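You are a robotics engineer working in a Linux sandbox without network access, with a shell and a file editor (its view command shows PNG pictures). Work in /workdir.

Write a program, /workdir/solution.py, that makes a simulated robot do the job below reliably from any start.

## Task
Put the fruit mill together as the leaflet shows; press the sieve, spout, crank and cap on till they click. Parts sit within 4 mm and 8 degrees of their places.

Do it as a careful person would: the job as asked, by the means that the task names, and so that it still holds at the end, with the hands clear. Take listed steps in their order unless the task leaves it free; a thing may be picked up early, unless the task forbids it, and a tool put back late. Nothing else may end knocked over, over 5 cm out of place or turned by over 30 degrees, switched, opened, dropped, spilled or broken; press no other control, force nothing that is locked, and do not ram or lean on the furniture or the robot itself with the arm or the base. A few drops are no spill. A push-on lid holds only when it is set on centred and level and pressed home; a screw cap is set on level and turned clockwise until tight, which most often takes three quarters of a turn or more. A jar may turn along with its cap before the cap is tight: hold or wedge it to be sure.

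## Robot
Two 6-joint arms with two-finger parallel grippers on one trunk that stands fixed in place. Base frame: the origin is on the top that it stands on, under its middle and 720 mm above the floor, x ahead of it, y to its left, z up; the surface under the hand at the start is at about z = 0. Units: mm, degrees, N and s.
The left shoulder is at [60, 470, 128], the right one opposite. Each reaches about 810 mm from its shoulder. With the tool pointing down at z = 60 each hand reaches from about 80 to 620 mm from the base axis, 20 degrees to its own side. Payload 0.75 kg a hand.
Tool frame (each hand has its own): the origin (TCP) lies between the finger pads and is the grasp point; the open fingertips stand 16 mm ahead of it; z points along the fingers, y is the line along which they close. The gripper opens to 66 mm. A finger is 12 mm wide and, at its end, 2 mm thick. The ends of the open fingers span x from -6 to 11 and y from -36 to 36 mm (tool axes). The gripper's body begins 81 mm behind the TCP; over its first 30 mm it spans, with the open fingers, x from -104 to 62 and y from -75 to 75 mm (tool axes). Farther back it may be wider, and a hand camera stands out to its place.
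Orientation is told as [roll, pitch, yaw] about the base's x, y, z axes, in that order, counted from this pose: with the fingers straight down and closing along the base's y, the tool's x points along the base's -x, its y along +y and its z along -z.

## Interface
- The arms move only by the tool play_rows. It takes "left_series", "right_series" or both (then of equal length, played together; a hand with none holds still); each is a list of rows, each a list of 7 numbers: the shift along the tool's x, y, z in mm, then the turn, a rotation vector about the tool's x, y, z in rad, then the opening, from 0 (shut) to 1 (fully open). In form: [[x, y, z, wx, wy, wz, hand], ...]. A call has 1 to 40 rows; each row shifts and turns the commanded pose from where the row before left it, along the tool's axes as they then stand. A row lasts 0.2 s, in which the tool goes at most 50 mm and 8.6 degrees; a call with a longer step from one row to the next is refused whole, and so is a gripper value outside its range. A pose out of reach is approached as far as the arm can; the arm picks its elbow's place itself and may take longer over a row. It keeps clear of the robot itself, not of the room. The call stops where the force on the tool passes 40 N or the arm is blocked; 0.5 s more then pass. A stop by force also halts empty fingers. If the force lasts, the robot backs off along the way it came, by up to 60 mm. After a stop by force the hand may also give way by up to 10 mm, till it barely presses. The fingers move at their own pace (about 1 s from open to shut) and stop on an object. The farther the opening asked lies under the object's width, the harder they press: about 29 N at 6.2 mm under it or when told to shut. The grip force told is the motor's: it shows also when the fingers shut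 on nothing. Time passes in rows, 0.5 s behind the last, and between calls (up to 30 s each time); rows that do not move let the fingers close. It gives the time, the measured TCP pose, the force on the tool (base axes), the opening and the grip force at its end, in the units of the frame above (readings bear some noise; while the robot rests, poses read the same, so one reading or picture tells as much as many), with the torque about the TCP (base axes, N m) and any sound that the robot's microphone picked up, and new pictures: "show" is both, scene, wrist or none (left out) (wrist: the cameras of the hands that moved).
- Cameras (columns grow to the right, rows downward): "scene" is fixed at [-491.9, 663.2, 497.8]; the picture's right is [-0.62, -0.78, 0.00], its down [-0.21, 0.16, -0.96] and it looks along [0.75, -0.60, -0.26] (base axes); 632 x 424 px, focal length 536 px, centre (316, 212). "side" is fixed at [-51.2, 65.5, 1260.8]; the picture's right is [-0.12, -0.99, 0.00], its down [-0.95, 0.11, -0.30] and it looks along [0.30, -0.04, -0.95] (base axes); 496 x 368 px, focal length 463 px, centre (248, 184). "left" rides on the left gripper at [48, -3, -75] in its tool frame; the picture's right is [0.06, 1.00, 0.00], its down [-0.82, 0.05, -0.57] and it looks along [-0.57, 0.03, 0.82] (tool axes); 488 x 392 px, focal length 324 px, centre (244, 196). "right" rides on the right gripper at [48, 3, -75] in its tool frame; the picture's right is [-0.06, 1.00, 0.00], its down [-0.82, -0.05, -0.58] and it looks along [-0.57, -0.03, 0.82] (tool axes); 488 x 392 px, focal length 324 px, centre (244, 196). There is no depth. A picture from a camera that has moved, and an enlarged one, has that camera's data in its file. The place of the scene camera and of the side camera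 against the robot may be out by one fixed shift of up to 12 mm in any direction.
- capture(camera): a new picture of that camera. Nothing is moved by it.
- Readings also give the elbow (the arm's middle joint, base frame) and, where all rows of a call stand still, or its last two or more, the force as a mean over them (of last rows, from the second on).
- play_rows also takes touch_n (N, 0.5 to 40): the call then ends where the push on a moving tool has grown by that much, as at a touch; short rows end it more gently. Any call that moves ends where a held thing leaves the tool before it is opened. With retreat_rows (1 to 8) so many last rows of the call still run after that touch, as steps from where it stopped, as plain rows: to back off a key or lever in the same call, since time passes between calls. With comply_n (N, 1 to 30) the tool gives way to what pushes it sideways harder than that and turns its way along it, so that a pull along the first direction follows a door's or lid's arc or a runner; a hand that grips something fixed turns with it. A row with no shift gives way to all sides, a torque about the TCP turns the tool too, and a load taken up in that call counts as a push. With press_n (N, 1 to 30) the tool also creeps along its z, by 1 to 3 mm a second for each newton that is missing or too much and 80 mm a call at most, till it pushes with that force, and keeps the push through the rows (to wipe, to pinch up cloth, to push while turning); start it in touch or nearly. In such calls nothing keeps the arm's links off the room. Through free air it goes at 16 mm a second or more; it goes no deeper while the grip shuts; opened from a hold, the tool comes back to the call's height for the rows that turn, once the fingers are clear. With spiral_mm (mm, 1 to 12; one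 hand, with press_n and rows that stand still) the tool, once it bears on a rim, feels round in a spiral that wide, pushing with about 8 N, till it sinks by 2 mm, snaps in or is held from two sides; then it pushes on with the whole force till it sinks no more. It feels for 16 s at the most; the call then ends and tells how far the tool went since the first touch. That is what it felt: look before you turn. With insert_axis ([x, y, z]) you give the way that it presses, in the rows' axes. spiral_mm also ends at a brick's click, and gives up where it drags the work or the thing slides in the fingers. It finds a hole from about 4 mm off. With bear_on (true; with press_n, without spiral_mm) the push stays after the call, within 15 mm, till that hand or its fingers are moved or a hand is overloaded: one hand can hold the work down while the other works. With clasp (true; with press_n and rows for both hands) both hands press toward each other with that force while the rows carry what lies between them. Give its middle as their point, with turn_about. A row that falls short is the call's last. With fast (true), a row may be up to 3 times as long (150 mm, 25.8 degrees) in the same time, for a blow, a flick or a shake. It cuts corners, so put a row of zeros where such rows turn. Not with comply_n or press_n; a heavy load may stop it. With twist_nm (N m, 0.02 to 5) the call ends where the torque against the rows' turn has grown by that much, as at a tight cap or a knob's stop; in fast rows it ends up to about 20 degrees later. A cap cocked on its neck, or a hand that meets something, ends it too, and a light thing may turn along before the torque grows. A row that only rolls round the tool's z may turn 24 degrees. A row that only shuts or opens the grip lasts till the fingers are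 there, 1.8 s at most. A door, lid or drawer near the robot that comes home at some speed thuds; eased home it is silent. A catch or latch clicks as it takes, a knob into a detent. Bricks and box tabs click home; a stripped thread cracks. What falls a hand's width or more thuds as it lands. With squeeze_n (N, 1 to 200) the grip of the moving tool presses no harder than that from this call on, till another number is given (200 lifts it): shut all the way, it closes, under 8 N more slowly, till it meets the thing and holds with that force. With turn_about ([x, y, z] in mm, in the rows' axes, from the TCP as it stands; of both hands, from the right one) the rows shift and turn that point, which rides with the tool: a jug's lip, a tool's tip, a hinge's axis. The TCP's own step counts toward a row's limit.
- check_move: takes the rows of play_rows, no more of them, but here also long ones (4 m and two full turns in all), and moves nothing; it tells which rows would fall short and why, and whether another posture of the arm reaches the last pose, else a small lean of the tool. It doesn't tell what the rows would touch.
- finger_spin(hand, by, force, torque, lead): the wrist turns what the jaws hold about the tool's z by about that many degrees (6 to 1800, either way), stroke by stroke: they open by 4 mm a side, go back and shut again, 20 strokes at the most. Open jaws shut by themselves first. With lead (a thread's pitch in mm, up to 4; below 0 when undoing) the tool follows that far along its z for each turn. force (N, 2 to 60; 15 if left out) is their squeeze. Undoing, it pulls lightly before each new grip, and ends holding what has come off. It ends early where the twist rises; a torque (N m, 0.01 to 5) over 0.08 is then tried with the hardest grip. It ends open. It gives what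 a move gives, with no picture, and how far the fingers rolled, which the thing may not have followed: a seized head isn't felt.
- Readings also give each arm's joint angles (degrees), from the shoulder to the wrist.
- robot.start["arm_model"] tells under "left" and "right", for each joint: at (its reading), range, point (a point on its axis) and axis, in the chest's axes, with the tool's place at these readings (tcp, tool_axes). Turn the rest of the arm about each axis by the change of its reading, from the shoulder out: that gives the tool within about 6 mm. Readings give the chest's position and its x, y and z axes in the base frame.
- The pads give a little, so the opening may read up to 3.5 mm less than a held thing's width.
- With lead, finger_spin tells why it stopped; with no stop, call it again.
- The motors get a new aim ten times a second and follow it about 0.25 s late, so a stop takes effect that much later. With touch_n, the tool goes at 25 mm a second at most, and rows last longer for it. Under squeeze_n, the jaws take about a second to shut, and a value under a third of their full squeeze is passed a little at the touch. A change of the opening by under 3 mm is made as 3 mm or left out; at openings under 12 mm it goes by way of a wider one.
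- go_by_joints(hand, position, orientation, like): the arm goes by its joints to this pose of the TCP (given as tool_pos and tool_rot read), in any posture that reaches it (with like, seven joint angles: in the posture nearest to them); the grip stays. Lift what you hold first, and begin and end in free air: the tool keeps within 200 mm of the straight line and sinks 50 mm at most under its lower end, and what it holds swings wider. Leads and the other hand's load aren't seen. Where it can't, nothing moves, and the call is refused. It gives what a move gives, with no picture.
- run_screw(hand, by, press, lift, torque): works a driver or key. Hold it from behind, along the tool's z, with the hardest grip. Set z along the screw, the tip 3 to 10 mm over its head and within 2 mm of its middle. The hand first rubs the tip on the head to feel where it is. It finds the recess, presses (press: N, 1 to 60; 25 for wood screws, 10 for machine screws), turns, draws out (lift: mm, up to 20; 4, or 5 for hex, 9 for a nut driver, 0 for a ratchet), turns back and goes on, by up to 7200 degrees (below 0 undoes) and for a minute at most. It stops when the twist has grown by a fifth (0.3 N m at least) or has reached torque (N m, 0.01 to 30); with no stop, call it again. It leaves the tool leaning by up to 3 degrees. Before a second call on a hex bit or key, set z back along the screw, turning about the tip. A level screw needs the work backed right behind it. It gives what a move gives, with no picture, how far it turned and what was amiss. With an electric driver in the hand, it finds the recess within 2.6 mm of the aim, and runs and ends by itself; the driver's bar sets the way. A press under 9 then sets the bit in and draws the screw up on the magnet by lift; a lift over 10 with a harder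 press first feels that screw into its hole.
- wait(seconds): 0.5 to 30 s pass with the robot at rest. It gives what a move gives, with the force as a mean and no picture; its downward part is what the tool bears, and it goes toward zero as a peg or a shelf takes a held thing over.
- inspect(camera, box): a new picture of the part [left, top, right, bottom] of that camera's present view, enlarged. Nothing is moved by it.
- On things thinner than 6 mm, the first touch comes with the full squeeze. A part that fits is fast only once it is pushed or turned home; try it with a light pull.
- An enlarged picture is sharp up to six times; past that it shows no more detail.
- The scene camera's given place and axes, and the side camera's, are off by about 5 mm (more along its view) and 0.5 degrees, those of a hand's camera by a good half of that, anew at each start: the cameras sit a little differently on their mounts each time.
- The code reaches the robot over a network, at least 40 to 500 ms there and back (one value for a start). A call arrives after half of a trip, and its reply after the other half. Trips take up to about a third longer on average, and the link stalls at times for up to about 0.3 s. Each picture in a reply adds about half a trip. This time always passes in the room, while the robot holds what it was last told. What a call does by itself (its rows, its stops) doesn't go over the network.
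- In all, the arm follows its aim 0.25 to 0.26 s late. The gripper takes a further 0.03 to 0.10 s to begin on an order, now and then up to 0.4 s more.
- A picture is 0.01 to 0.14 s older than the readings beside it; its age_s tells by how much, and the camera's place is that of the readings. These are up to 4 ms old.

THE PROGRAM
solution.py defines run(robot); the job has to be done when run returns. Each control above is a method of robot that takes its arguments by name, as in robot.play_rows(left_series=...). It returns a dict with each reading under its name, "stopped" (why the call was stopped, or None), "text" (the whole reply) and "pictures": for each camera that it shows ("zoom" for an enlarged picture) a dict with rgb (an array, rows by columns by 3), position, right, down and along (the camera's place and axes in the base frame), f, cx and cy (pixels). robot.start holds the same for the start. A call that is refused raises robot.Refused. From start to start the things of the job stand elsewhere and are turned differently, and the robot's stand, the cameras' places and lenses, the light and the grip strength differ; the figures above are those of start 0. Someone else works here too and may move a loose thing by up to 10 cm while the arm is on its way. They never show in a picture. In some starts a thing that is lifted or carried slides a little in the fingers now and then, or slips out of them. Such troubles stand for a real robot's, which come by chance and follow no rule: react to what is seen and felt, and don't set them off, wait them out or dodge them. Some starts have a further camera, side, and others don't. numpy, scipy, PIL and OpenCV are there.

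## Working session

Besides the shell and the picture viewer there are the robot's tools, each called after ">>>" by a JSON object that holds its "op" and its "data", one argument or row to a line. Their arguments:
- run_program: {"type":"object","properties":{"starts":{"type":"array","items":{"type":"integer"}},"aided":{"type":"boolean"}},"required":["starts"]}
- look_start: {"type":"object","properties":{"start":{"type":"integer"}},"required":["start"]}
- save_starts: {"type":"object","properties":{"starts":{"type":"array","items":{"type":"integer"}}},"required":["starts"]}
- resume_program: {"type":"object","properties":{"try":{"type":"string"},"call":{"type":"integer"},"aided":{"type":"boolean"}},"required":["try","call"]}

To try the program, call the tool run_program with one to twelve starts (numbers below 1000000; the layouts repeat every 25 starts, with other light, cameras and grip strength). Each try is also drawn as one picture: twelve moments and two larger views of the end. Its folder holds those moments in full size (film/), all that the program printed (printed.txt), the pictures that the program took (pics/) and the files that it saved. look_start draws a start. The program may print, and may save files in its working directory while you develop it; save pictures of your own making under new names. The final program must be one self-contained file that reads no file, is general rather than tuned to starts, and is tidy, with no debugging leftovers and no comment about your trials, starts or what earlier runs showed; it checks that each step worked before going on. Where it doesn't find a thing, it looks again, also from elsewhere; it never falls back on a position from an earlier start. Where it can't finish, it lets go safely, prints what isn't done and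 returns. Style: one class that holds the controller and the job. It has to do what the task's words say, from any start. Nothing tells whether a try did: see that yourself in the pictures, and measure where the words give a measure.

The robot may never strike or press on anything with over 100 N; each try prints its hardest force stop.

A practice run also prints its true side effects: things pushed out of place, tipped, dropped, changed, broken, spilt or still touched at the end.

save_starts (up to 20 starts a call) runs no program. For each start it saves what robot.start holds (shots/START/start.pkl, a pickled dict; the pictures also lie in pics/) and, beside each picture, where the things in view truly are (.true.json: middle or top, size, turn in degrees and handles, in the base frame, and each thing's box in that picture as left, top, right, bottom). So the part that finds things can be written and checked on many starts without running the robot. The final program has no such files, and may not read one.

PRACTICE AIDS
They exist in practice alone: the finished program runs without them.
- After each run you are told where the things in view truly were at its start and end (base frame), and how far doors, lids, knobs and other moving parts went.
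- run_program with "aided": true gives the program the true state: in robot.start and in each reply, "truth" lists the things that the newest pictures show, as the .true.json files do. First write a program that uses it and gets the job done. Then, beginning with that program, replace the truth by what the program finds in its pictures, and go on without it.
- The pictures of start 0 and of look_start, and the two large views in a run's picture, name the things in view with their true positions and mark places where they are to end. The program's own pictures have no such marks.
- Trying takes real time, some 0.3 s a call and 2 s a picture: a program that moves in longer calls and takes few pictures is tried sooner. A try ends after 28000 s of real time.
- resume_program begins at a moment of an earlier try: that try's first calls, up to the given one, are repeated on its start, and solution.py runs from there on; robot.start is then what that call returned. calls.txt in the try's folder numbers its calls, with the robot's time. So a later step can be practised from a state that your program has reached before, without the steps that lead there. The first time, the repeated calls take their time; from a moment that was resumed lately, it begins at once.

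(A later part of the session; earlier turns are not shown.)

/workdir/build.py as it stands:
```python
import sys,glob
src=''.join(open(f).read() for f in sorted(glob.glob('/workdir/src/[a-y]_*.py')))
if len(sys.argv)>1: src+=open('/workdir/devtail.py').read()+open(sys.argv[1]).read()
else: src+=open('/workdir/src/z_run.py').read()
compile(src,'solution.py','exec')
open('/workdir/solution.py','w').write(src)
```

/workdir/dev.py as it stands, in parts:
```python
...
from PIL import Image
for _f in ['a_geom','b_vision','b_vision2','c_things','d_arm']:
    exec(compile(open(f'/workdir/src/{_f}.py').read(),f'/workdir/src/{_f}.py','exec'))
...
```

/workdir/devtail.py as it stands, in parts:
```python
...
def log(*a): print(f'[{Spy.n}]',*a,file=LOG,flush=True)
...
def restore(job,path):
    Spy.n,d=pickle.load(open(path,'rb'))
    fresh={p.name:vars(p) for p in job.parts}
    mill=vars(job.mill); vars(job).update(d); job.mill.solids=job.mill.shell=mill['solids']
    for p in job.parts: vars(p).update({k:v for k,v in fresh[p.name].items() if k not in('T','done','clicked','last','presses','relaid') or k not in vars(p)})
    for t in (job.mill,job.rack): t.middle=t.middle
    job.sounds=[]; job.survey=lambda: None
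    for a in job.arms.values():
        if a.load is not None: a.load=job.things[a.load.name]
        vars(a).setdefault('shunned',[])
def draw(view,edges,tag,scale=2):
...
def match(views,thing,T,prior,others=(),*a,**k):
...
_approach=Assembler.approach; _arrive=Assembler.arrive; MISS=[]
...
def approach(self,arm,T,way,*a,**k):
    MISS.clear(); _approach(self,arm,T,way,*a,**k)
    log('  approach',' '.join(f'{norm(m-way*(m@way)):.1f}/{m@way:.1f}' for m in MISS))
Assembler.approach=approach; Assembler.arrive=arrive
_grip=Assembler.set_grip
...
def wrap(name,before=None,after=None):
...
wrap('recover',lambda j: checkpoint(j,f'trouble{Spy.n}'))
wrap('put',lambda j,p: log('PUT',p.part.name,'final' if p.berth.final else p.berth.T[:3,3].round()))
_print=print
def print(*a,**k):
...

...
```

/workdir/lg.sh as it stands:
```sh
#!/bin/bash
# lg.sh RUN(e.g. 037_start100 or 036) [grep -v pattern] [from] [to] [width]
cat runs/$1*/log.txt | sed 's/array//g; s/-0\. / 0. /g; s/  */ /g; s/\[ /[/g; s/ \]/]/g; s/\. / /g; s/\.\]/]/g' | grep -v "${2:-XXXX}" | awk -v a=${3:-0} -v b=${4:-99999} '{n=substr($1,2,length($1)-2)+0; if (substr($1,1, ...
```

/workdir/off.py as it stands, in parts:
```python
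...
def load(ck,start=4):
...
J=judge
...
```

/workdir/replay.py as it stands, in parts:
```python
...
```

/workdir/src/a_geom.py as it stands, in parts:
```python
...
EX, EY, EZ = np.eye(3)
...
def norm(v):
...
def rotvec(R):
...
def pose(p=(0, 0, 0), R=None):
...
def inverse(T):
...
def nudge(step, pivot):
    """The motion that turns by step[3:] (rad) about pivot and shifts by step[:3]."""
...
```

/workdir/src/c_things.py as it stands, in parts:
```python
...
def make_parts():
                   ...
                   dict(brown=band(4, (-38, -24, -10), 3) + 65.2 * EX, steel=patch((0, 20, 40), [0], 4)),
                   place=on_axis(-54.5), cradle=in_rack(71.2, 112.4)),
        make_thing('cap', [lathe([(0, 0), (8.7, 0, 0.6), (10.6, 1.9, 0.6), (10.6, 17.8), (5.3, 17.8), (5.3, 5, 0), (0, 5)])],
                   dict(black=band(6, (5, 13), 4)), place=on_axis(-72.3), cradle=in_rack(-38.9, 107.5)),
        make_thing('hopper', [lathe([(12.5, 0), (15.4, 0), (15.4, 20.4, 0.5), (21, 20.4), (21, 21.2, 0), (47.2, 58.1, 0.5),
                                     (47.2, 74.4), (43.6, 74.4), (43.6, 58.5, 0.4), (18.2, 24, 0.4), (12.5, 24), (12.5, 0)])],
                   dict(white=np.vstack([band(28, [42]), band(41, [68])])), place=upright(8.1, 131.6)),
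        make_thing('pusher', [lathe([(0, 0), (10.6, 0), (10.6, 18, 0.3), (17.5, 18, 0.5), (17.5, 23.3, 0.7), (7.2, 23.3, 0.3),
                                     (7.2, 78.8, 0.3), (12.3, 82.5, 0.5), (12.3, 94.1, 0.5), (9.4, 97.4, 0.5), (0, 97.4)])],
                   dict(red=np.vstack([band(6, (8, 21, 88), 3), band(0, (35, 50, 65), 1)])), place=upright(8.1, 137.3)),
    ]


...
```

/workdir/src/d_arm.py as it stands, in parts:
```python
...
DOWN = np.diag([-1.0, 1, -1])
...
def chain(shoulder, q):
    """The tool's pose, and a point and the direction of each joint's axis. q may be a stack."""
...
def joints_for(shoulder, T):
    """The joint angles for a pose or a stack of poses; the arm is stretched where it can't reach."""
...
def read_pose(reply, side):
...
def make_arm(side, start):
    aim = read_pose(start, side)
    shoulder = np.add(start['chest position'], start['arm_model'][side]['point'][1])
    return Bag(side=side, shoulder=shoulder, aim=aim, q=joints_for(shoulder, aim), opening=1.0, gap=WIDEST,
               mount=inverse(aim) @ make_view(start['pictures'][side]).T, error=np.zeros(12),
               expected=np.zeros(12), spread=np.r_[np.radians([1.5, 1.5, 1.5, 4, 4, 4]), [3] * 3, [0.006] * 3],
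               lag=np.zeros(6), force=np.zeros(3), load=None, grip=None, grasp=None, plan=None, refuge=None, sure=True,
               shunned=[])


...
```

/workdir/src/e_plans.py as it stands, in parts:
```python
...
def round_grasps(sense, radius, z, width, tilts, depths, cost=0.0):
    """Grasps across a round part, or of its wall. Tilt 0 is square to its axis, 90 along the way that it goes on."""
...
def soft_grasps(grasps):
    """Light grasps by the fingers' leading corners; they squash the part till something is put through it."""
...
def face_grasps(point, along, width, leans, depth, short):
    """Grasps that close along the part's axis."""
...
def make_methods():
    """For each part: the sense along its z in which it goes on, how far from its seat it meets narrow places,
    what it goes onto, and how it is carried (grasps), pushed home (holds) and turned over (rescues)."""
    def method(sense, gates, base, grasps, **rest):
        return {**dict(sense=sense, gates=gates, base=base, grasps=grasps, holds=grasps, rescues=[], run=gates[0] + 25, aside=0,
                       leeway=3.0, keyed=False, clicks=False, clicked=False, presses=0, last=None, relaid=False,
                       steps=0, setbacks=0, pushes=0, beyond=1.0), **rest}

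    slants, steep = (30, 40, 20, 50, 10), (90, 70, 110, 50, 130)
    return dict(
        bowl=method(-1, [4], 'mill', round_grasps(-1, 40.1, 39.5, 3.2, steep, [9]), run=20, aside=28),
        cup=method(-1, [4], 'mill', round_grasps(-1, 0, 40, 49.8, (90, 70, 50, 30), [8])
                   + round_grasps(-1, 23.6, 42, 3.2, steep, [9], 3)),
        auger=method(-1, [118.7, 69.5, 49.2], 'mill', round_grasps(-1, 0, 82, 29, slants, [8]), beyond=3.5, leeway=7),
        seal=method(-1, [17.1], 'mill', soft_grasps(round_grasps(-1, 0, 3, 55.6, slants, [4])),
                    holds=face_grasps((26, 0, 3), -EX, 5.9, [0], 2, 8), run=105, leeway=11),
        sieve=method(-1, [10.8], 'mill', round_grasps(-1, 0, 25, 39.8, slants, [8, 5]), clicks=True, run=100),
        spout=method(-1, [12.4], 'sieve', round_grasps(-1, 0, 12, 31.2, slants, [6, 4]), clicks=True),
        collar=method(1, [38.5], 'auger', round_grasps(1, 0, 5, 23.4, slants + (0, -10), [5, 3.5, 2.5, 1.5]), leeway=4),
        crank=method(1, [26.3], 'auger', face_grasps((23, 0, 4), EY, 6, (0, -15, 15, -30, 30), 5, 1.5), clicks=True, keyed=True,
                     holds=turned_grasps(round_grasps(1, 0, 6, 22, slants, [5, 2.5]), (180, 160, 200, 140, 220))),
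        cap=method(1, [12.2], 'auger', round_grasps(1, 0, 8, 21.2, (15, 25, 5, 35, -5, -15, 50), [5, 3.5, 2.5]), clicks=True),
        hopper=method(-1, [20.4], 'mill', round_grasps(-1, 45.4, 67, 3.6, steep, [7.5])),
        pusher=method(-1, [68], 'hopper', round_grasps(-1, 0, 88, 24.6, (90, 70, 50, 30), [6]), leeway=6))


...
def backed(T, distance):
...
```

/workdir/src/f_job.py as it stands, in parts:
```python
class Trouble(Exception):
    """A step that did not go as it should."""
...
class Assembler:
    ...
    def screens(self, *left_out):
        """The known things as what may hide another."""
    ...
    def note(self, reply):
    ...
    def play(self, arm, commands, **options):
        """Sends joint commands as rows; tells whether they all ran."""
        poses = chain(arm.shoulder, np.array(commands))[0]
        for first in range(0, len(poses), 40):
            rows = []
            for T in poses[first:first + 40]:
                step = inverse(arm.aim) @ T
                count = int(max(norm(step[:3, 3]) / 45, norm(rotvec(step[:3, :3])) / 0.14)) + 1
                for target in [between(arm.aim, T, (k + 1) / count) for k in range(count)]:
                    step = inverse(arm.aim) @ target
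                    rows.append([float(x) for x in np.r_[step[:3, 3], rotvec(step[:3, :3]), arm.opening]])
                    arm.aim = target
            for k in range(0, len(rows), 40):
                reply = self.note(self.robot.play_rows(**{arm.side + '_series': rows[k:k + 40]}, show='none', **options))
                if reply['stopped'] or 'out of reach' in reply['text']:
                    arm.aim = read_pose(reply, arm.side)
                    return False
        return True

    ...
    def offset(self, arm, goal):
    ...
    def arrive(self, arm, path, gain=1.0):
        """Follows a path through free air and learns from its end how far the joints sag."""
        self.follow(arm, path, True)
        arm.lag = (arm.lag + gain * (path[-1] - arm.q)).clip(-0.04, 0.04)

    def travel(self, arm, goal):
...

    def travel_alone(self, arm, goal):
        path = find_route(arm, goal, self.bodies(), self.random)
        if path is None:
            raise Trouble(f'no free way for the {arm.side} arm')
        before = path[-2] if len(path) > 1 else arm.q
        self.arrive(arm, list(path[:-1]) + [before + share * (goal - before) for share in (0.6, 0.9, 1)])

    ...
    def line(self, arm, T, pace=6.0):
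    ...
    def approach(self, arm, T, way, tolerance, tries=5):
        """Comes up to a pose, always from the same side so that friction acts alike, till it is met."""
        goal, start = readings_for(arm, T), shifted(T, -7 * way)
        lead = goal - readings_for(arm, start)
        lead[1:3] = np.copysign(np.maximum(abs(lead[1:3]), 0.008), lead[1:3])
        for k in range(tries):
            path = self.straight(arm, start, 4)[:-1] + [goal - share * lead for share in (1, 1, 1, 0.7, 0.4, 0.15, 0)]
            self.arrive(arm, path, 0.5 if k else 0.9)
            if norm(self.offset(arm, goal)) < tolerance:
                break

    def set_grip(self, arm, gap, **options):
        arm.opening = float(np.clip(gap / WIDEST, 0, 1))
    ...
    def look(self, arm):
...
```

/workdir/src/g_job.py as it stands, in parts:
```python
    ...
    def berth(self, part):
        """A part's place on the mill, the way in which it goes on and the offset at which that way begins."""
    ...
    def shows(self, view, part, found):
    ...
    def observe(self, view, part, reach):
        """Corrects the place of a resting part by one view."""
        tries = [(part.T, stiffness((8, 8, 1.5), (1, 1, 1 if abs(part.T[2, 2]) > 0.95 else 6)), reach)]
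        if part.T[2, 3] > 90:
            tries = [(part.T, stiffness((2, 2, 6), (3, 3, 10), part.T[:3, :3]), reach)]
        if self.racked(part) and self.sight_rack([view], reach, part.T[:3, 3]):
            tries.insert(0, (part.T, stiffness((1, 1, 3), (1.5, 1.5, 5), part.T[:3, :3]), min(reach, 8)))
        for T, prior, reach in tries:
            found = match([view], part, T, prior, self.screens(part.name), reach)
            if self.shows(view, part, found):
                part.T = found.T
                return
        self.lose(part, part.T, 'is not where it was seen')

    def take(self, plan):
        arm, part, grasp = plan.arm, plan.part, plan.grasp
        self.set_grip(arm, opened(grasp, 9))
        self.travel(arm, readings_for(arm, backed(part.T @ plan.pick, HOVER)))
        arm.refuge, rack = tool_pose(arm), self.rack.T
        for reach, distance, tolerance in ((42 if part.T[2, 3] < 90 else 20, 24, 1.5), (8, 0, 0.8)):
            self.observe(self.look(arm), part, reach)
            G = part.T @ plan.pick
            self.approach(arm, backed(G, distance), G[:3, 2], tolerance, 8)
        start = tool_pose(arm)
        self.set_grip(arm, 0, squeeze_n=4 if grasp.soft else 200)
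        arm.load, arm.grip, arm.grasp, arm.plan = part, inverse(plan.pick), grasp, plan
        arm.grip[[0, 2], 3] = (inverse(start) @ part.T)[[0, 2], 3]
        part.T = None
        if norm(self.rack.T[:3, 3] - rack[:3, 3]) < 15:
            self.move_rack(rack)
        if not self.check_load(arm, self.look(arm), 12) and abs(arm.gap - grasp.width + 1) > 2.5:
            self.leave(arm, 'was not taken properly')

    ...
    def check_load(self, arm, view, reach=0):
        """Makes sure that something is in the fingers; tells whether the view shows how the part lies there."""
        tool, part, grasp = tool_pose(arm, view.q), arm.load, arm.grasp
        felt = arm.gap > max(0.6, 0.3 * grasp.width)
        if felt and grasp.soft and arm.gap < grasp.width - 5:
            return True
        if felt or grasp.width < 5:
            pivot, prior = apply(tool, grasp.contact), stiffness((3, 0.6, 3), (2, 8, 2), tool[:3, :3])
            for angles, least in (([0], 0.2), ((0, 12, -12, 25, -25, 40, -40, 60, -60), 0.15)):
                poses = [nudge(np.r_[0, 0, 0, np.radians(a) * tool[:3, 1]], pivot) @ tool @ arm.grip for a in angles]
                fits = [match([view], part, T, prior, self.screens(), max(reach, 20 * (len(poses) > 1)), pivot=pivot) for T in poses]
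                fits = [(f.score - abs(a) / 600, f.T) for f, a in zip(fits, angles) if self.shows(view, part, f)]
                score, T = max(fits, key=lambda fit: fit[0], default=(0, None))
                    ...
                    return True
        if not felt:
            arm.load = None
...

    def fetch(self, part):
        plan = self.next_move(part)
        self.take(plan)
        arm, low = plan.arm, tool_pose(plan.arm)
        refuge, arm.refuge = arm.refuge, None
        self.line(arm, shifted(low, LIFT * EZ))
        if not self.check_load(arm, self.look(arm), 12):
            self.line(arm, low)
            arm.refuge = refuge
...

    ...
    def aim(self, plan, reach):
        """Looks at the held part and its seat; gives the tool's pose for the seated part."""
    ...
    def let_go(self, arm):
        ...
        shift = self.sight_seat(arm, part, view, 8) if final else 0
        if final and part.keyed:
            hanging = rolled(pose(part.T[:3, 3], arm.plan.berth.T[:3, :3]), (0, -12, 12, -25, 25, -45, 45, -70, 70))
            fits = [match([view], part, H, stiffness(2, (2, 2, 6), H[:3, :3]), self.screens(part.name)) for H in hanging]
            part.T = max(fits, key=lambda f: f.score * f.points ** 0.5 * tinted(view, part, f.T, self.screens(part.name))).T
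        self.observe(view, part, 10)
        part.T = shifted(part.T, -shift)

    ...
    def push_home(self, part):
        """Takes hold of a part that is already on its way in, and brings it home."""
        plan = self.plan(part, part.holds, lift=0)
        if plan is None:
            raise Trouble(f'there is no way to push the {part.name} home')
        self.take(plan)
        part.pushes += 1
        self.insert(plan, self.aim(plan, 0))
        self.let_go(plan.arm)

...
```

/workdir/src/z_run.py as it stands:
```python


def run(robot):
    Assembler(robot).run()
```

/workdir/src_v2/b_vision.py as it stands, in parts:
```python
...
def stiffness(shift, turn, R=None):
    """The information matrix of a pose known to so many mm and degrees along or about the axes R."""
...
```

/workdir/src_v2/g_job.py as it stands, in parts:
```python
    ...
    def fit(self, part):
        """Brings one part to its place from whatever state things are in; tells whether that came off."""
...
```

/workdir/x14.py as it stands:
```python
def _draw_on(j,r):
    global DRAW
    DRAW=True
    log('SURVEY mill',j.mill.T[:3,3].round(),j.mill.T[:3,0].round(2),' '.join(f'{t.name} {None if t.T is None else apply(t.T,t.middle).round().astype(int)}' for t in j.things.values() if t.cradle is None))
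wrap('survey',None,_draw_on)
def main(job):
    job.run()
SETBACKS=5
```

View /workdir/pics/m.png

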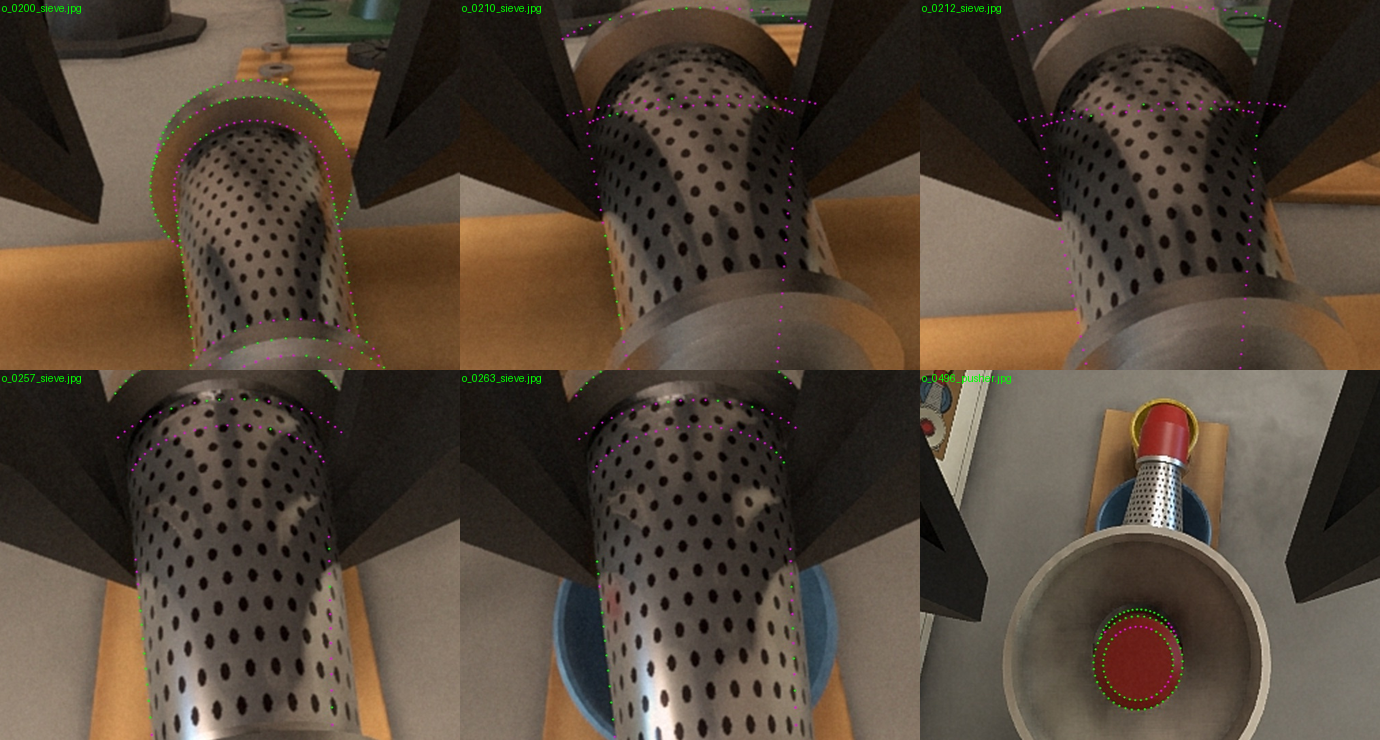

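```bash
cd /workdir; ./lg.sh 038_start100 "tint\|checkpoint\|match sieve 0\.[01]" 188 209 190; ./lg.sh 038_start100 "tint\|checkpoint\|match" 232 251 190;  python3 - <<'E'
import pickle,numpy as np
r=pickle.load(open('/workdir/runs/038_start100/rec.pkl','rb'))
for n,k,a,x in r:
    if 195<=n<=209 and k=='play_rows': print(n,x['right_tool_pos'],x['right_tool_rot'],x['right_ft_force'],x['right_joint angles'])
E
```

```text
[188] match mill 0.38 518 [-0.4 -0.1 0.1] [-0.1 0.2 0.1]
[188] match seal 0.53 139 [1.4 0.8 -0.6] [1 0.2 0.3]
[188] SITS seal True [1.8 1.3 0.9] False
[188] sieve: right cost 3.1 g0.0 w39.8 d8.0 pick z[-0.1 0.5 -0.9] x[0.1 -0.9 -0.5] put z[0 0.5 -0.9] x[0 -0.9 -0.5]
[189] grip 57.8 -> 57.8 0.1
[191] match loaded 0.35 368 [-1.9 0 0.1] [0.1 0.4 0.3]
[191] match sieve 0.38 248 [0 -0.3 0.2] [-0.3 0 0]
[199] approach 5.7/-1.9 7.4/-2.1 7.3/-1.9 7.5/-1.7 7.6/-2.2 6.6/-1.5 6.9/-2.3 7.2/-2.9
[200] match loaded 0.38 311 [-0.1 -0.1 0] [0 0.1 0]
[200] match sieve 0.38 237 [0 -0.1 0] [-0.1 0 0]
[208] approach 7.3/-3.2 6.7/-2.8 6.6/-2.7 6.9/-3.4 7.2/-2.1 6.9/-2.9 8.2/-3.2 8.5/-2.8
[209] grip 0 -> 38.7 33.0
[232] grip 57.8 -> 58.0 0.1
[242] approach 10.9/-4.6 11.1/-6.6 11.4/-6.7 12.4/-9.8 12.2/-6.8 12.3/-8.7 12.3/-7.6 13.1/-7.3
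[251] approach 11.9/-9.0 13.2/-8.7 12.7/-8.3 9.7/-7.8 10.2/-8.3 9.9/-3.9 10.1/-6.1 10.1/-5.0
195 [236.9, 56.0, 77.0] [3.5, -32.3, 92.8] [-4.1, -9.3, -0.9] [65.2, 27.0, 0.0, 87.2, 27.1, 41.3, -45.3]
196 [236.9, 57.6, 77.4] [3.5, -32.5, 92.8] [0.3, -2.3, 2.4] [65.2, 27.2, 0.0, 86.8, 27.2, 41.4, -45.3]
197 [237.8, 55.9, 77.1] [3.6, -32.2, 92.1] [-4.1, -10.4, 1.1] [65.2, 27.0, 0.0, 87.1, 26.7, 41.3, -44.5]
198 [237.4, 55.7, 76.1] [3.3, -32.3, 92.7] [-2.4, -5.7, 0.8] [65.2, 27.0, 0.0, 87.3, 26.8, 41.1, -45.0]
199 [237.5, 54.9, 74.9] [3.9, -31.8, 92.4] [-3.0, -8.3, 0.8] [65.1, 27.2, 0.0, 87.1, 26.9, 41.8, -44.9]
201 [236.0, 66.9, 54.0] [3.9, -32.0, 92.3] [-4.1, -9.7, 1.6] [65.9, 30.7, 0.0, 85.5, 27.6, 39.6, -45.4]
202 [236.5, 66.9, 54.4] [3.5, -31.9, 92.3] [-3.3, -9.3, 1.4] [65.9, 30.6, 0.0, 85.5, 27.1, 39.4, -44.8]
203 [236.5, 67.7, 55.0] [3.6, -31.8, 92.3] [-3.8, -8.8, 1.0] [66.0, 30.7, 0.0, 85.2, 27.0, 39.6, -44.6]
204 [236.1, 68.2, 54.5] [3.5, -32.1, 92.5] [-1.3, -5.6, 2.2] [66.0, 30.8, 0.0, 85.4, 27.5, 39.3, -45.3]
205 [236.1, 67.0, 55.3] [4.0, -32.2, 92.3] [-2.7, -7.2, 0.5] [65.8, 30.5, 0.0, 85.6, 27.9, 39.6, -45.6]
206 [236.3, 67.3, 54.6] [3.7, -32.1, 92.3] [-0.2, -2.3, 1.4] [65.9, 30.6, 0.0, 85.6, 27.6, 39.3, -45.3]
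207 [235.0, 67.3, 54.3] [3.8, -32.0, 92.3] [-3.4, -8.4, 0.4] [66.0, 30.6, 0.0, 85.6, 27.5, 39.5, -45.1]
208 [234.8, 67.2, 54.7] [4.1, -31.8, 92.3] [-1.8, -5.2, 1.9] [65.9, 30.7, 0.0, 85.3, 27.5, 40.0, -45.0]
209 [236.0, 66.9, 54.3] [3.5, -31.6, 92.7] [-3.3, -5.4, 1.2] [66.0, 30.7, 0.0, 85.2, 26.9, 39.9, -44.9]
```

```bash
cd /workdir; cat > t32.py <<'E'
exec(open('/workdir/off.py').read())
import glob
for f in sorted(glob.glob('/workdir/runs/038_start10[0-3]/ck_*.pkl'),key=lambda f:(f[:28],os.path.getmtime(f))):
    n,d=pickle.load(open(f,'rb'))
    if n<420 and ('100' in f or '102' in f): print(f[18:-4],n,np.degrees(d['arms']['right'].lag).round(1),np.degrees(d['arms']['right'].error[:6]).round(1))
E
python3 t32.py
```

```text
start100/ck_survey 40 [ 0.3  0.1 -0.2 -0.3 -0.2 -0.1] [ 1.3  0.4 -0.2 -3.2  1.1 -1.5]
start100/ck_bowl 71 [ 0.1 -0.1 -0.5  0.3 -0.1 -0.8] [ 1.3  0.4 -0.2 -3.2  1.1 -1.5]
start100/ck_cup 100 [-1.9  1.2 -1.4  0.4 -0.2  0.3] [ 1.3  0.4 -0.2 -3.2  1.1 -1.5]
start100/ck_auger 150 [-1.9  0.7 -0.8  0.4 -0.5  0.1] [ 1.3  0.4 -0.2 -3.2  1.1 -1.5]
start100/ck_seal 188 [-2.2  0.7 -1.3  0.4  0.   0.5] [ 1.3  0.4 -0.2 -3.2  1.1 -1.5]
start100/ck_trouble214 214 [-2.3  0.5 -2.3  0.3  1.3  0.2] [ 1.3  0.4 -0.2 -3.2  1.1 -1.5]
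start100/ck_trouble407 407 [-2.   1.2 -2.3  1.1  1.  -0.8] [ 1.3  0.4 -0.2 -3.2  1.1 -1.5]
start102/ck_survey 40 [ 0.  -0.5 -0.1 -0.3  0.3 -0. ] [-1.7 -0.2 -0.   5.1 -0.5  4.1]
start102/ck_bowl 75 [-0.4 -0.5  0.2  0.4 -0.2 -0.5] [-1.7 -0.2 -0.   5.1 -0.5  4.1]
start102/ck_cup 101 [-0.4 -0.6  0.4  0.1 -0.2 -0.2] [-1.7 -0.2 -0.   5.1 -0.5  4.1]
start102/ck_auger 132 [-0.2 -0.4  0.6  0.3 -0.6 -0.4] [-1.7 -0.2 -0.   5.1 -0.5  4.1]
start102/ck_seal 157 [-0.3 -0.5  0.7  0.6 -0.5 -0.6] [-1.7 -0.2 -0.   5.1 -0.5  4.1]
start102/ck_sieve 194 [-0.3 -0.6  0.5  0.6 -0.1 -0.5] [-1.7 -0.2 -0.   5.1 -0.5  4.1]
start102/ck_spout 234 [-0.1 -0.4  0.3  0.  -0.1  0.3] [-1.7 -0.2 -0.   5.1 -0.5  4.1]
start102/ck_collar 286 [-0.4 -0.9 -0.   0.7  0.  -0.2] [-1.7 -0.2 -0.   5.1 -0.5  4.1]
start102/ck_trouble340 340 [-0.4 -0.5 -0.1  0.7 -0.2 -0.4] [-1.7 -0.2 -0.   5.1 -0.5  4.1]
start102/ck_crank 348 [-0.6 -0.7  0.7  0.8 -0.3 -0.4] [-1.7 -0.2 -0.   5.1 -0.5  4.1]
start102/ck_cap 390 [-0.4 -0.6  0.1  0.9 -0.1 -0.4] [-1.7 -0.2 -0.   5.1 -0.5  4.1]
start102/ck_hopper 416 [-0.5 -0.4  0.4  0.6 -0.5 -0.4] [-1.7 -0.2 -0.   5.1 -0.5  4.1]
```

```bash
cd /workdir; ./lg.sh 038_start100 "tint\|checkpoint\|match" 72 100 150 | grep -v "to go"; python3 - <<'E'
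import pickle,numpy as np,glob,re,collections
r=pickle.load(open('/workdir/runs/038_start100/rec.pkl','rb'))
for n,k,a,x in r:
    ex=[l for l in x['text'].split('\n') if not l.startswith(('time:','left_','right_','chest'))]
    if 71<=n<=100 and k=='play_rows' and ex: print(n,x['right_joint angles'],ex)
c=collections.Counter()
for f in glob.glob('/workdir/runs/03[78]*/rec.pkl'):
    for n,k,a,x in pickle.load(open(f,'rb')):
        for l in x['text'].split('\n'):
            if not l.startswith(('time:','left_','right_','chest')): c[re.sub(r'[-\d.]+','#',l)[:230]]+=1
for k,v in c.most_common(20): print(v,k)
E
```

```text
[72] grip 66.0 -> 65.7 0.1
[76] approach 1.9/-1.9 1.0/0.5
[81] approach 1.1/0.7 1.0/-0.2 0.9/0.5 0.8/-0.2
[82] grip 0 -> 48.1 33.5
[85] PUT cup final
[88] approach 1.4/0.3
[93] approach 0.6/-0.8 1.3/1.3 0.8/-0.3 2.0/-1.0
[95] engaged 4 at [0 0 2.3] rot [0.1 -0.2 0.1] aim [7 7.2 -8.9] F [1 0 9] gap 48.1
[96] seated at [-0.2 0.4 1.6] rot [0.2 0.1 0.1] aim [7.4 8.9 -9.9] F [1 -3 11] gap 48.1
[97] grip 56.8 -> 57.1 0.0
[99] grip 66.0 -> 66.0 0.1
[100] SITS cup True [2.4 1.7 0.4] False
[100] auger: right cost 3.3 g1.2 w29 d8.0 pick z[0 0.3 -0.9] x[0.1 -0.9 -0.3] put z[0 0.3 -0.9] x[0 -0.9 -0.3]
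72 [30.0, 11.5, 0.0, 97.7, 4.8, 72.1, -58.2] ["right joints allow a turn about the tool's z of: [230.0, -110.0]"]
73 [-10.6, -34.8, 0.0, 144.4, 3.8, 68.4, 32.0] ["right joints allow a turn about the tool's z of: [140.0, -200.0]"]
75 [-9.1, -29.8, 0.0, 149.1, 3.6, 60.5, 33.6] ["right joints allow a turn about the tool's z of: [140.0, -200.0]"]
76 [-9.6, -30.7, 0.0, 149.1, 3.4, 60.6, 32.8] ["right joints allow a turn about the tool's z of: [140.0, -200.0]"]
78 [-10.2, -26.9, 0.0, 152.1, 4.2, 54.2, 30.5] ["right joints allow a turn about the tool's z of: [0.0, -90.0]"]
79 [-10.1, -26.3, 0.0, 151.9, 4.5, 54.2, 31.2] ["right joints allow a turn about the tool's z of: [0.0, -90.0]"]
80 [-10.1, -26.3, 0.0, 151.7, 4.4, 54.3, 31.8] ["right joints allow a turn about the tool's z of: [0.0, -100.0]"]
81 [-10.5, -26.5, 0.0, 152.0, 4.5, 54.0, 29.9] ["right joints allow a turn about the tool's z of: [0.0, -90.0]"]
82 [-10.5, -26.5, 0.0, 152.0, 4.5, 53.9, 29.8] ["right joints allow a turn about the tool's z of: [140.0, -200.0]"]
84 [-10.6, -34.0, 0.0, 144.4, 4.2, 68.6, 29.0] ["right joints allow a turn about the tool's z of: [140.0, -200.0]"]
86 [24.1, -0.5, 0.0, 119.9, 2.9, 59.8, -63.7] ["right joints allow a turn about the tool's z of: [240.0, -110.0]"]
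88 [22.5, 0.8, 0.0, 121.1, 3.6, 57.3, -65.7] ["right joints allow a turn about the tool's z of: [240.0, -110.0]"]
90 [22.4, 1.6, 0.0, 121.4, 3.4, 55.9, -65.1] ["right joints allow a turn about the tool's z of: [240.0, -110.0]"]
91 [22.5, 1.4, 0.0, 121.2, 3.4, 56.2, -64.7] ["right joints allow a turn about the tool's z of: [240.0, -110.0]"]
92 [22.5, 1.4, 0.0, 121.5, 3.4, 56.1, -64.7] ["right joints allow a turn about the tool's z of: [240.0, -110.0]"]
93 [22.3, 1.4, 0.0, 121.7, 3.6, 56.1, -65.1] ["right joints allow a turn about the tool's z of: [240.0, -110.0]"]
94 [22.4, 2.0, 0.0, 122.0, 3.6, 54.8, -65.2] ["right joints allow a turn about the tool's z of: [240.0, -110.0]"]
96 [22.4, 2.1, 0.0, 122.0, 3.6, 54.7, -65.2] ["right joints allow a turn about the tool's z of: [240.0, -110.0]"]
97 [22.4, 2.7, 0.0, 122.0, 3.6, 54.3, -65.2] ["right joints allow a turn about the tool's z of: [240.0, -110.0]"]
98 [22.4, -2.8, 0.0, 116.1, 3.6, 65.5, -65.4] ["right joints allow a turn about the tool's z of: [240.0, -110.0]"]
99 [22.3, -2.8, 0.0, 115.8, 3.7, 65.9, -65.4] ["right joints allow a turn about the tool's z of: [240.0, -110.0]"]
2626 right joints allow a turn about the tool's z of: [#, #]
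1060 taken
285 stops so far: #, the hardest at # N
172 left joints allow a turn about the tool's z of: [#, #]
14 stopped in row # (right hand): the force on the tool passed its limit at # N (the readings are from after the stop); the commanded pose is now the measured one
13 heard: snap
10 right hand out of reach, approached as far as the arm can: row # (row #: the arm would meet the robot's body; short by # mm and # degrees)
2 heard: pop
1 stopped in row # (left hand): the held thing left the tool; the commanded pose is now the measured one
```

```bash
cd /workdir; python3 - <<'E'
import pickle,numpy as np,glob,re,collections
r=pickle.load(open('/workdir/runs/038_start100/rec.pkl','rb'))
for n,k,a,x in r:
    if n in (66,69,70,72,73,84,86,88,102): print(n,k,x['time'],x['right_tool_pos'],x['right_tool_rot'],x['right_ft_force'],x['right_torque'])
E
sed -n '72,74p;86,88p' runs/038_start100/calls.txt | cut -c1-300; cat > t33.py <<'E'
exec(open('/workdir/off.py').read())
for t in ('bowl','cup','auger'):
    n,d=pickle.load(open(f'/workdir/runs/038_start100/ck_{t}.pkl','rb')); a=d['arms']['right']; M=chain(a.shoulder,a.q)[0]
    print(t,np.degrees(a.q).round(1),np.degrees(joints_for(a.shoulder,a.aim)-a.q).round(1),(inverse(M)@a.aim)[:3,3].round(1),(a.aim-M)[:3,3].round(1),np.degrees(rotvec(a.aim[:3,:3]@M[:3,:3].T)).round(1))
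E
python3 t33.py; ./lg.sh 038_start100 "tint\|checkpoint\|match\|to go\|grip" 100 188 100 | grep approach | head -8
```

```text
72 176.3 s play_rows
73 182.1 s play_rows
74 182.2 s capture
86 211.1 s play_rows
87 211.2 s capture
88 214.2 s play_rows
bowl [ 30.1  11.6  97.6   4.7  72.1 -58.2] [-0.2 -1.3 -0.1  0.4 -0.6 -0.6] [ -2.1  -2.1 -10. ] [ 2.8  1.4 10. ] [ 1.4 -1.6  0.2]
cup [ 22.4  -2.7 115.6   3.6  65.9 -65.4] [-2.  -0.1 -1.   0.4 -0.5  0.5] [  5.9 -11.2  -5.8] [10.8 -7.   5.4] [ 0.9 -1.3 -2.7]
auger [ 25.3  -4.8 110.   22.4  65.8 -72.1] [-2.3 -0.1 -1.3  0.6 -0.3  0.5] [  4.  -14.2 -11.2] [14.1 -8.1  8.8] [ 1.2 -1.1 -3. ]
[111] approach 5.7/-1.7 6.6/-0.2 5.4/-1.6 6.2/-0.8 5.6/-1.9 6.4/-1.3 7.8/-0.9 5.2/-0.9
[120] approach 5.3/-0.1 5.5/-0.4 5.6/-0.8 6.3/-1.4 5.5/-0.8 6.0/-1.9 5.5/-0.6 4.9/-0.3
[127] approach 0.5/0.1
[132] approach 1.5/-1.0 0.6/-0.6 0.7/1.1 0.7/0.3
[138] approach 1.8/-0.8 0.7/-0.9 1.6/0.3 1.6/0.7
[143] approach 0.5/-1.1 1.3/0.9 0.5/0.1
[161] approach 3.9/-3.1 4.8/-3.9 4.4/-1.9 4.0/-2.8 4.2/-3.1 5.1/-2.2 5.5/-2.7 6.0/-2.9
[170] approach 4.6/-2.2 7.3/-4.0 7.2/-4.7 7.0/-3.9 6.4/-3.9 6.3/-3.6 6.0/-3.9 8.3/-5.1Traceback (most recent call last):
  File "<stdin>", line 4, in <module>
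KeyError: 'time'
```

```bash
cd /workdir; ./lg.sh 038_start101 "tint\|checkpoint\|match\|grip" 322 392 170 | awk '/to go/{printf "%s ",$4;next} /approach/{next} {print}'; ./lg.sh 038_start102 "checkpoint\|grip\|approach" 336 340 100 | grep -v "tint crank 1.0"; ./lg.sh 038_start103 "checkpoint\|grip\|approach\|tint\|match\|no way" 150 164 130;  python3 sm.py 038_start101 2 460 "o_0378_crank*" "o_0375_crank*" "../038_start102/o_0340_crank*"
```

```text
[323] PUT crank final
52.6 34.5 23.8 24.9 24.1 24.8 23.9 23.7 17.9 [361] engaged 26.3 at [-17.9 0 0] rot [-0.1 -0.1 -1.1] aim [-0.3 3.2 13.6] F [-13 7 1] gap 5.0
[373] REPLY None heard: snap
[374] press 15 13 14 14 13 12 16 8 16 18 18 25! 8 side [10.08 -2.5] drag 15
[374] after at [-1.2 1.2 1.2] rot [0.5 0.3 1] aim [0.2 3 8.4] F [-8 5 -3] gap 5.0
[374] seated at [-1.1 -1.1 0.9] rot [-1.7 -0.1 0.5] aim [0.2 3 8.4] F [-8 5 -3] gap 5.0
[378] SITS crank False [0.9 0.2 71.2] True
[378] crank: left cost 20.2 g3.8 w22 d2.5 pick z[0.6 -0.8 -0.2] x[0.7 0.6 -0.2] put z[0 -0.8 -0.6] x[0 0.6 -0.8]
6.3 [390] TROUBLE a pose is beyond the left arm
[392] REPLY stopped in row 6 (left hand): the held thing left the tool; the commanded pose is now the measured one stopped in row 6 (left hand): the held thing left the t
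[392] TROUBLE the left arm was stopped: stopped in row 6 (left hand): the held thing left the tool; the commanded pose is now the measured one
[338] match crank 0.22 171 [0.6 1.5 -1.1] [-0.1 0.2 -0.1]
[340] match crank 0.28 174 [0.1 -0.6 -0.4] [0 0.1 -0.2]
[340] tint crank 0.0
[340] TROUBLE the crank is not where it was seen
[151] PUT seal final
[153] to go 101.7
[155] to go 26.3
[159] to go 9.9
[159] engaged 17.1 at [9.9 0 0] rot [0.5 20.6 1.1] aim [-2 4.3 -5.5] F [7 -9 4] gap 53.9
[160] seated at [5.6 0.2 3] rot [0.4 -21.2 0.8] aim [-7.6 3 -4.7] F [14 -11 2] gap 53.9
[164] SITS seal False [5.8 0.3 1.5] False
[164] SITS seal False [5.8 0.3 1.5] False
[164] SITS seal False [5.8 0.3 1.5] False
[164] SITS seal False [5.8 0.3 1.5] False
[164] SITS seal False [5.8 0.3 1.5] False
(920, 370)
```

View /workdir/pics/m.png

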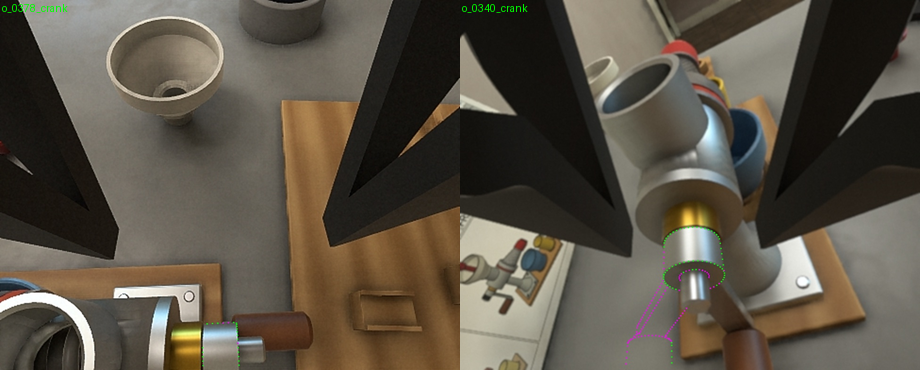

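```bash
cd /workdir; cat > ed.py <<'E'
def sub(path,old,new,cnt=1):
    s=open(path).read(); assert old in s,(path,old[:60]); open(path,'w').write(s.replace(old,new,cnt))
def span(path,a,b,new):
    s=open(path).read(); i=s.index(a); j=s.index(b,i) if b else len(s); open(path,'w').write(s[:i]+new+s[j:])
A,B,V,C,D,E,F,G=('/workdir/src/'+n+'.py' for n in ('a_geom','b_vision','b_vision2','c_things','d_arm','e_plans','f_job','g_job'))
T='/workdir/devtail.py'
E
python3 - <<'E'
from ed import *
sub(D,"shunned=[])","shunned=[], adrift=False)")
sub(F,"arm.aim = read_pose(reply, arm.side)\n","arm.aim, arm.adrift = read_pose(reply, arm.side), True\n")
sub(F,'''.clip(-0.04, 0.04)
''','''.clip(-0.045, 0.045)

    def restate(self, arm):
        """Rows add up from the last command, which a stop or a limit may have changed; this names it outright."""
        arm.lag = arm.lag.clip(-0.012, 0.012) * (0, 1, 1, 0, 0, 0)
        T = chain(arm.shoulder, arm.q + arm.lag)[0]
        orientation = Rotation.from_matrix(T[:3, :3] @ DOWN).as_euler('xyz', degrees=True)
        try:
            self.note(self.robot.go_by_joints(hand=arm.side, position=T[:3, 3].tolist(), orientation=orientation.tolist(),
                                              like=list(self.reply[arm.side + '_joint angles'])))
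        except self.robot.Refused:
            return
        arm.aim, arm.adrift = T, False
''')
sub(F,'''    def travel_alone(self, arm, goal):
''','''    def travel_alone(self, arm, goal):
        if arm.adrift or abs(arm.lag[0]) > 0.018 or abs(arm.lag).max() > 0.035:
            self.restate(arm)
''')
sub(F,'''friction acts alike, till it is met."""''','''friction acts alike; gives how far off it ends."""''')
sub(F,'''            if norm(self.offset(arm, goal)) < tolerance:
                break
''','''            if norm(self.offset(arm, goal)) < tolerance:
                break
        return norm(self.offset(arm, goal))
''')
sub(G,'''            self.approach(arm, backed(G, distance), G[:3, 2], tolerance, 8)
''','''            if self.approach(arm, backed(G, distance), G[:3, 2], tolerance, 8) > 2.5 * tolerance:
                if self.approach(arm, backed(G, distance), G[:3, 2], 2.5 * tolerance, 4) > 2.5 * tolerance + 1:
                    arm.adrift = True
                    raise Trouble(f'the {arm.side} hand does not get to the {part.name}')
''')
sub(G,'''            tries = [(part.T, stiffness((2, 2, 6), (3, 3, 10), part.T[:3, :3]), reach)]''',
'''            tries = [(part.T, stiffness((2, 2, 0.2 if part.T[2, 2] > 0.95 else 6), (3, 3, 10), part.T[:3, :3]), reach)]''')
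sub(C,"(12.3, 82.5, 0.5), (12.3, 94.1, 0.5), (9.4, 97.4, 0.5)","(12.7, 82.5, 0.5), (12.7, 94.1, 0.5), (9.6, 97.4, 0.5)")
span(G,"        if final and part.keyed:","        self.observe(view, part, 10)",'''        if final and part.keyed:
            part.T = pose(part.T[:3, 3], arm.plan.berth.T[:3, :3])
''')
span(G,"            for angles, least in (([0], 0.2)","        if not felt:",'''            fits = []
            for turn in (0, 0, 12, -12, 25, -25, 40, -40, 60, -60)[:1 if grasp.soft else None]:
                T = nudge(np.r_[0, 0, 0, np.radians(turn) * tool[:3, 1]], pivot) @ tool @ arm.grip
                found = match([view], part, T, prior, self.screens(), 24 if fits else reach, pivot=pivot)
                fits.append((self.shows(view, part, found) * (found.score - 0.09 * bool(fits)), found.T))
                if fits[0][0] > 0.22:
                    break
            score, T = max(fits, key=lambda fit: fit[0])
            if score > 0.15:
                arm.grip = inverse(tool) @ T
                return True
''')
sub(G,"            if not self.check_load","            if not self.check_load") if False else None
sub(G,"        if not self.check_load(arm, self.look(arm), 12):\n            self.line(arm, low)","        if not self.check_load(arm, self.look(arm), 12) and not plan.grasp.soft:\n            self.line(arm, low)")
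sub(E,"holds=face_grasps((26, 0, 3), -EX, 5.9, [0], 2, 8), run=105","holds=across + face_grasps((26, 0, 3), -EX, 5.9, [0], 2, 8), run=105")
sub(E,"soft_grasps(round_grasps(-1, 0, 3, 55.6, slants, [4])),","across,")
sub(E,"    return dict(\n        bowl=","    across = soft_grasps(round_grasps(-1, 0, 3, 55.6, slants, [4]))\n    return dict(\n        bowl=")
sub(G,'''        plan = self.plan(part, part.holds, lift=0)
''','''        part.pushes += 1
        plan = self.plan(part, part.holds, lift=0)
''')
sub(G,"        self.take(plan)\n        part.pushes += 1\n","        self.take(plan)\n")
sub(T,"vars(a).setdefault('shunned',[])","vars(a).setdefault('shunned',[]); vars(a).setdefault('adrift',False)")
sub(T,"MISS.clear(); _approach(self,arm,T,way,*a,**k)","MISS.clear(); r=_approach(self,arm,T,way,*a,**k)")
sub(T,"for m in MISS))\n","for m in MISS)); return r\n")
sub(T,"wrap('put',","wrap('restate',lambda j,a: log('RESTATE',np.degrees(a.lag).round(1),a.adrift),lambda j,r,a: log('  restated',np.degrees(joints_for(a.shoulder,a.aim)-a.q).round(1)))\nwrap('put',")
E
python3 build.py x14.py
```

```text
(no output)
```

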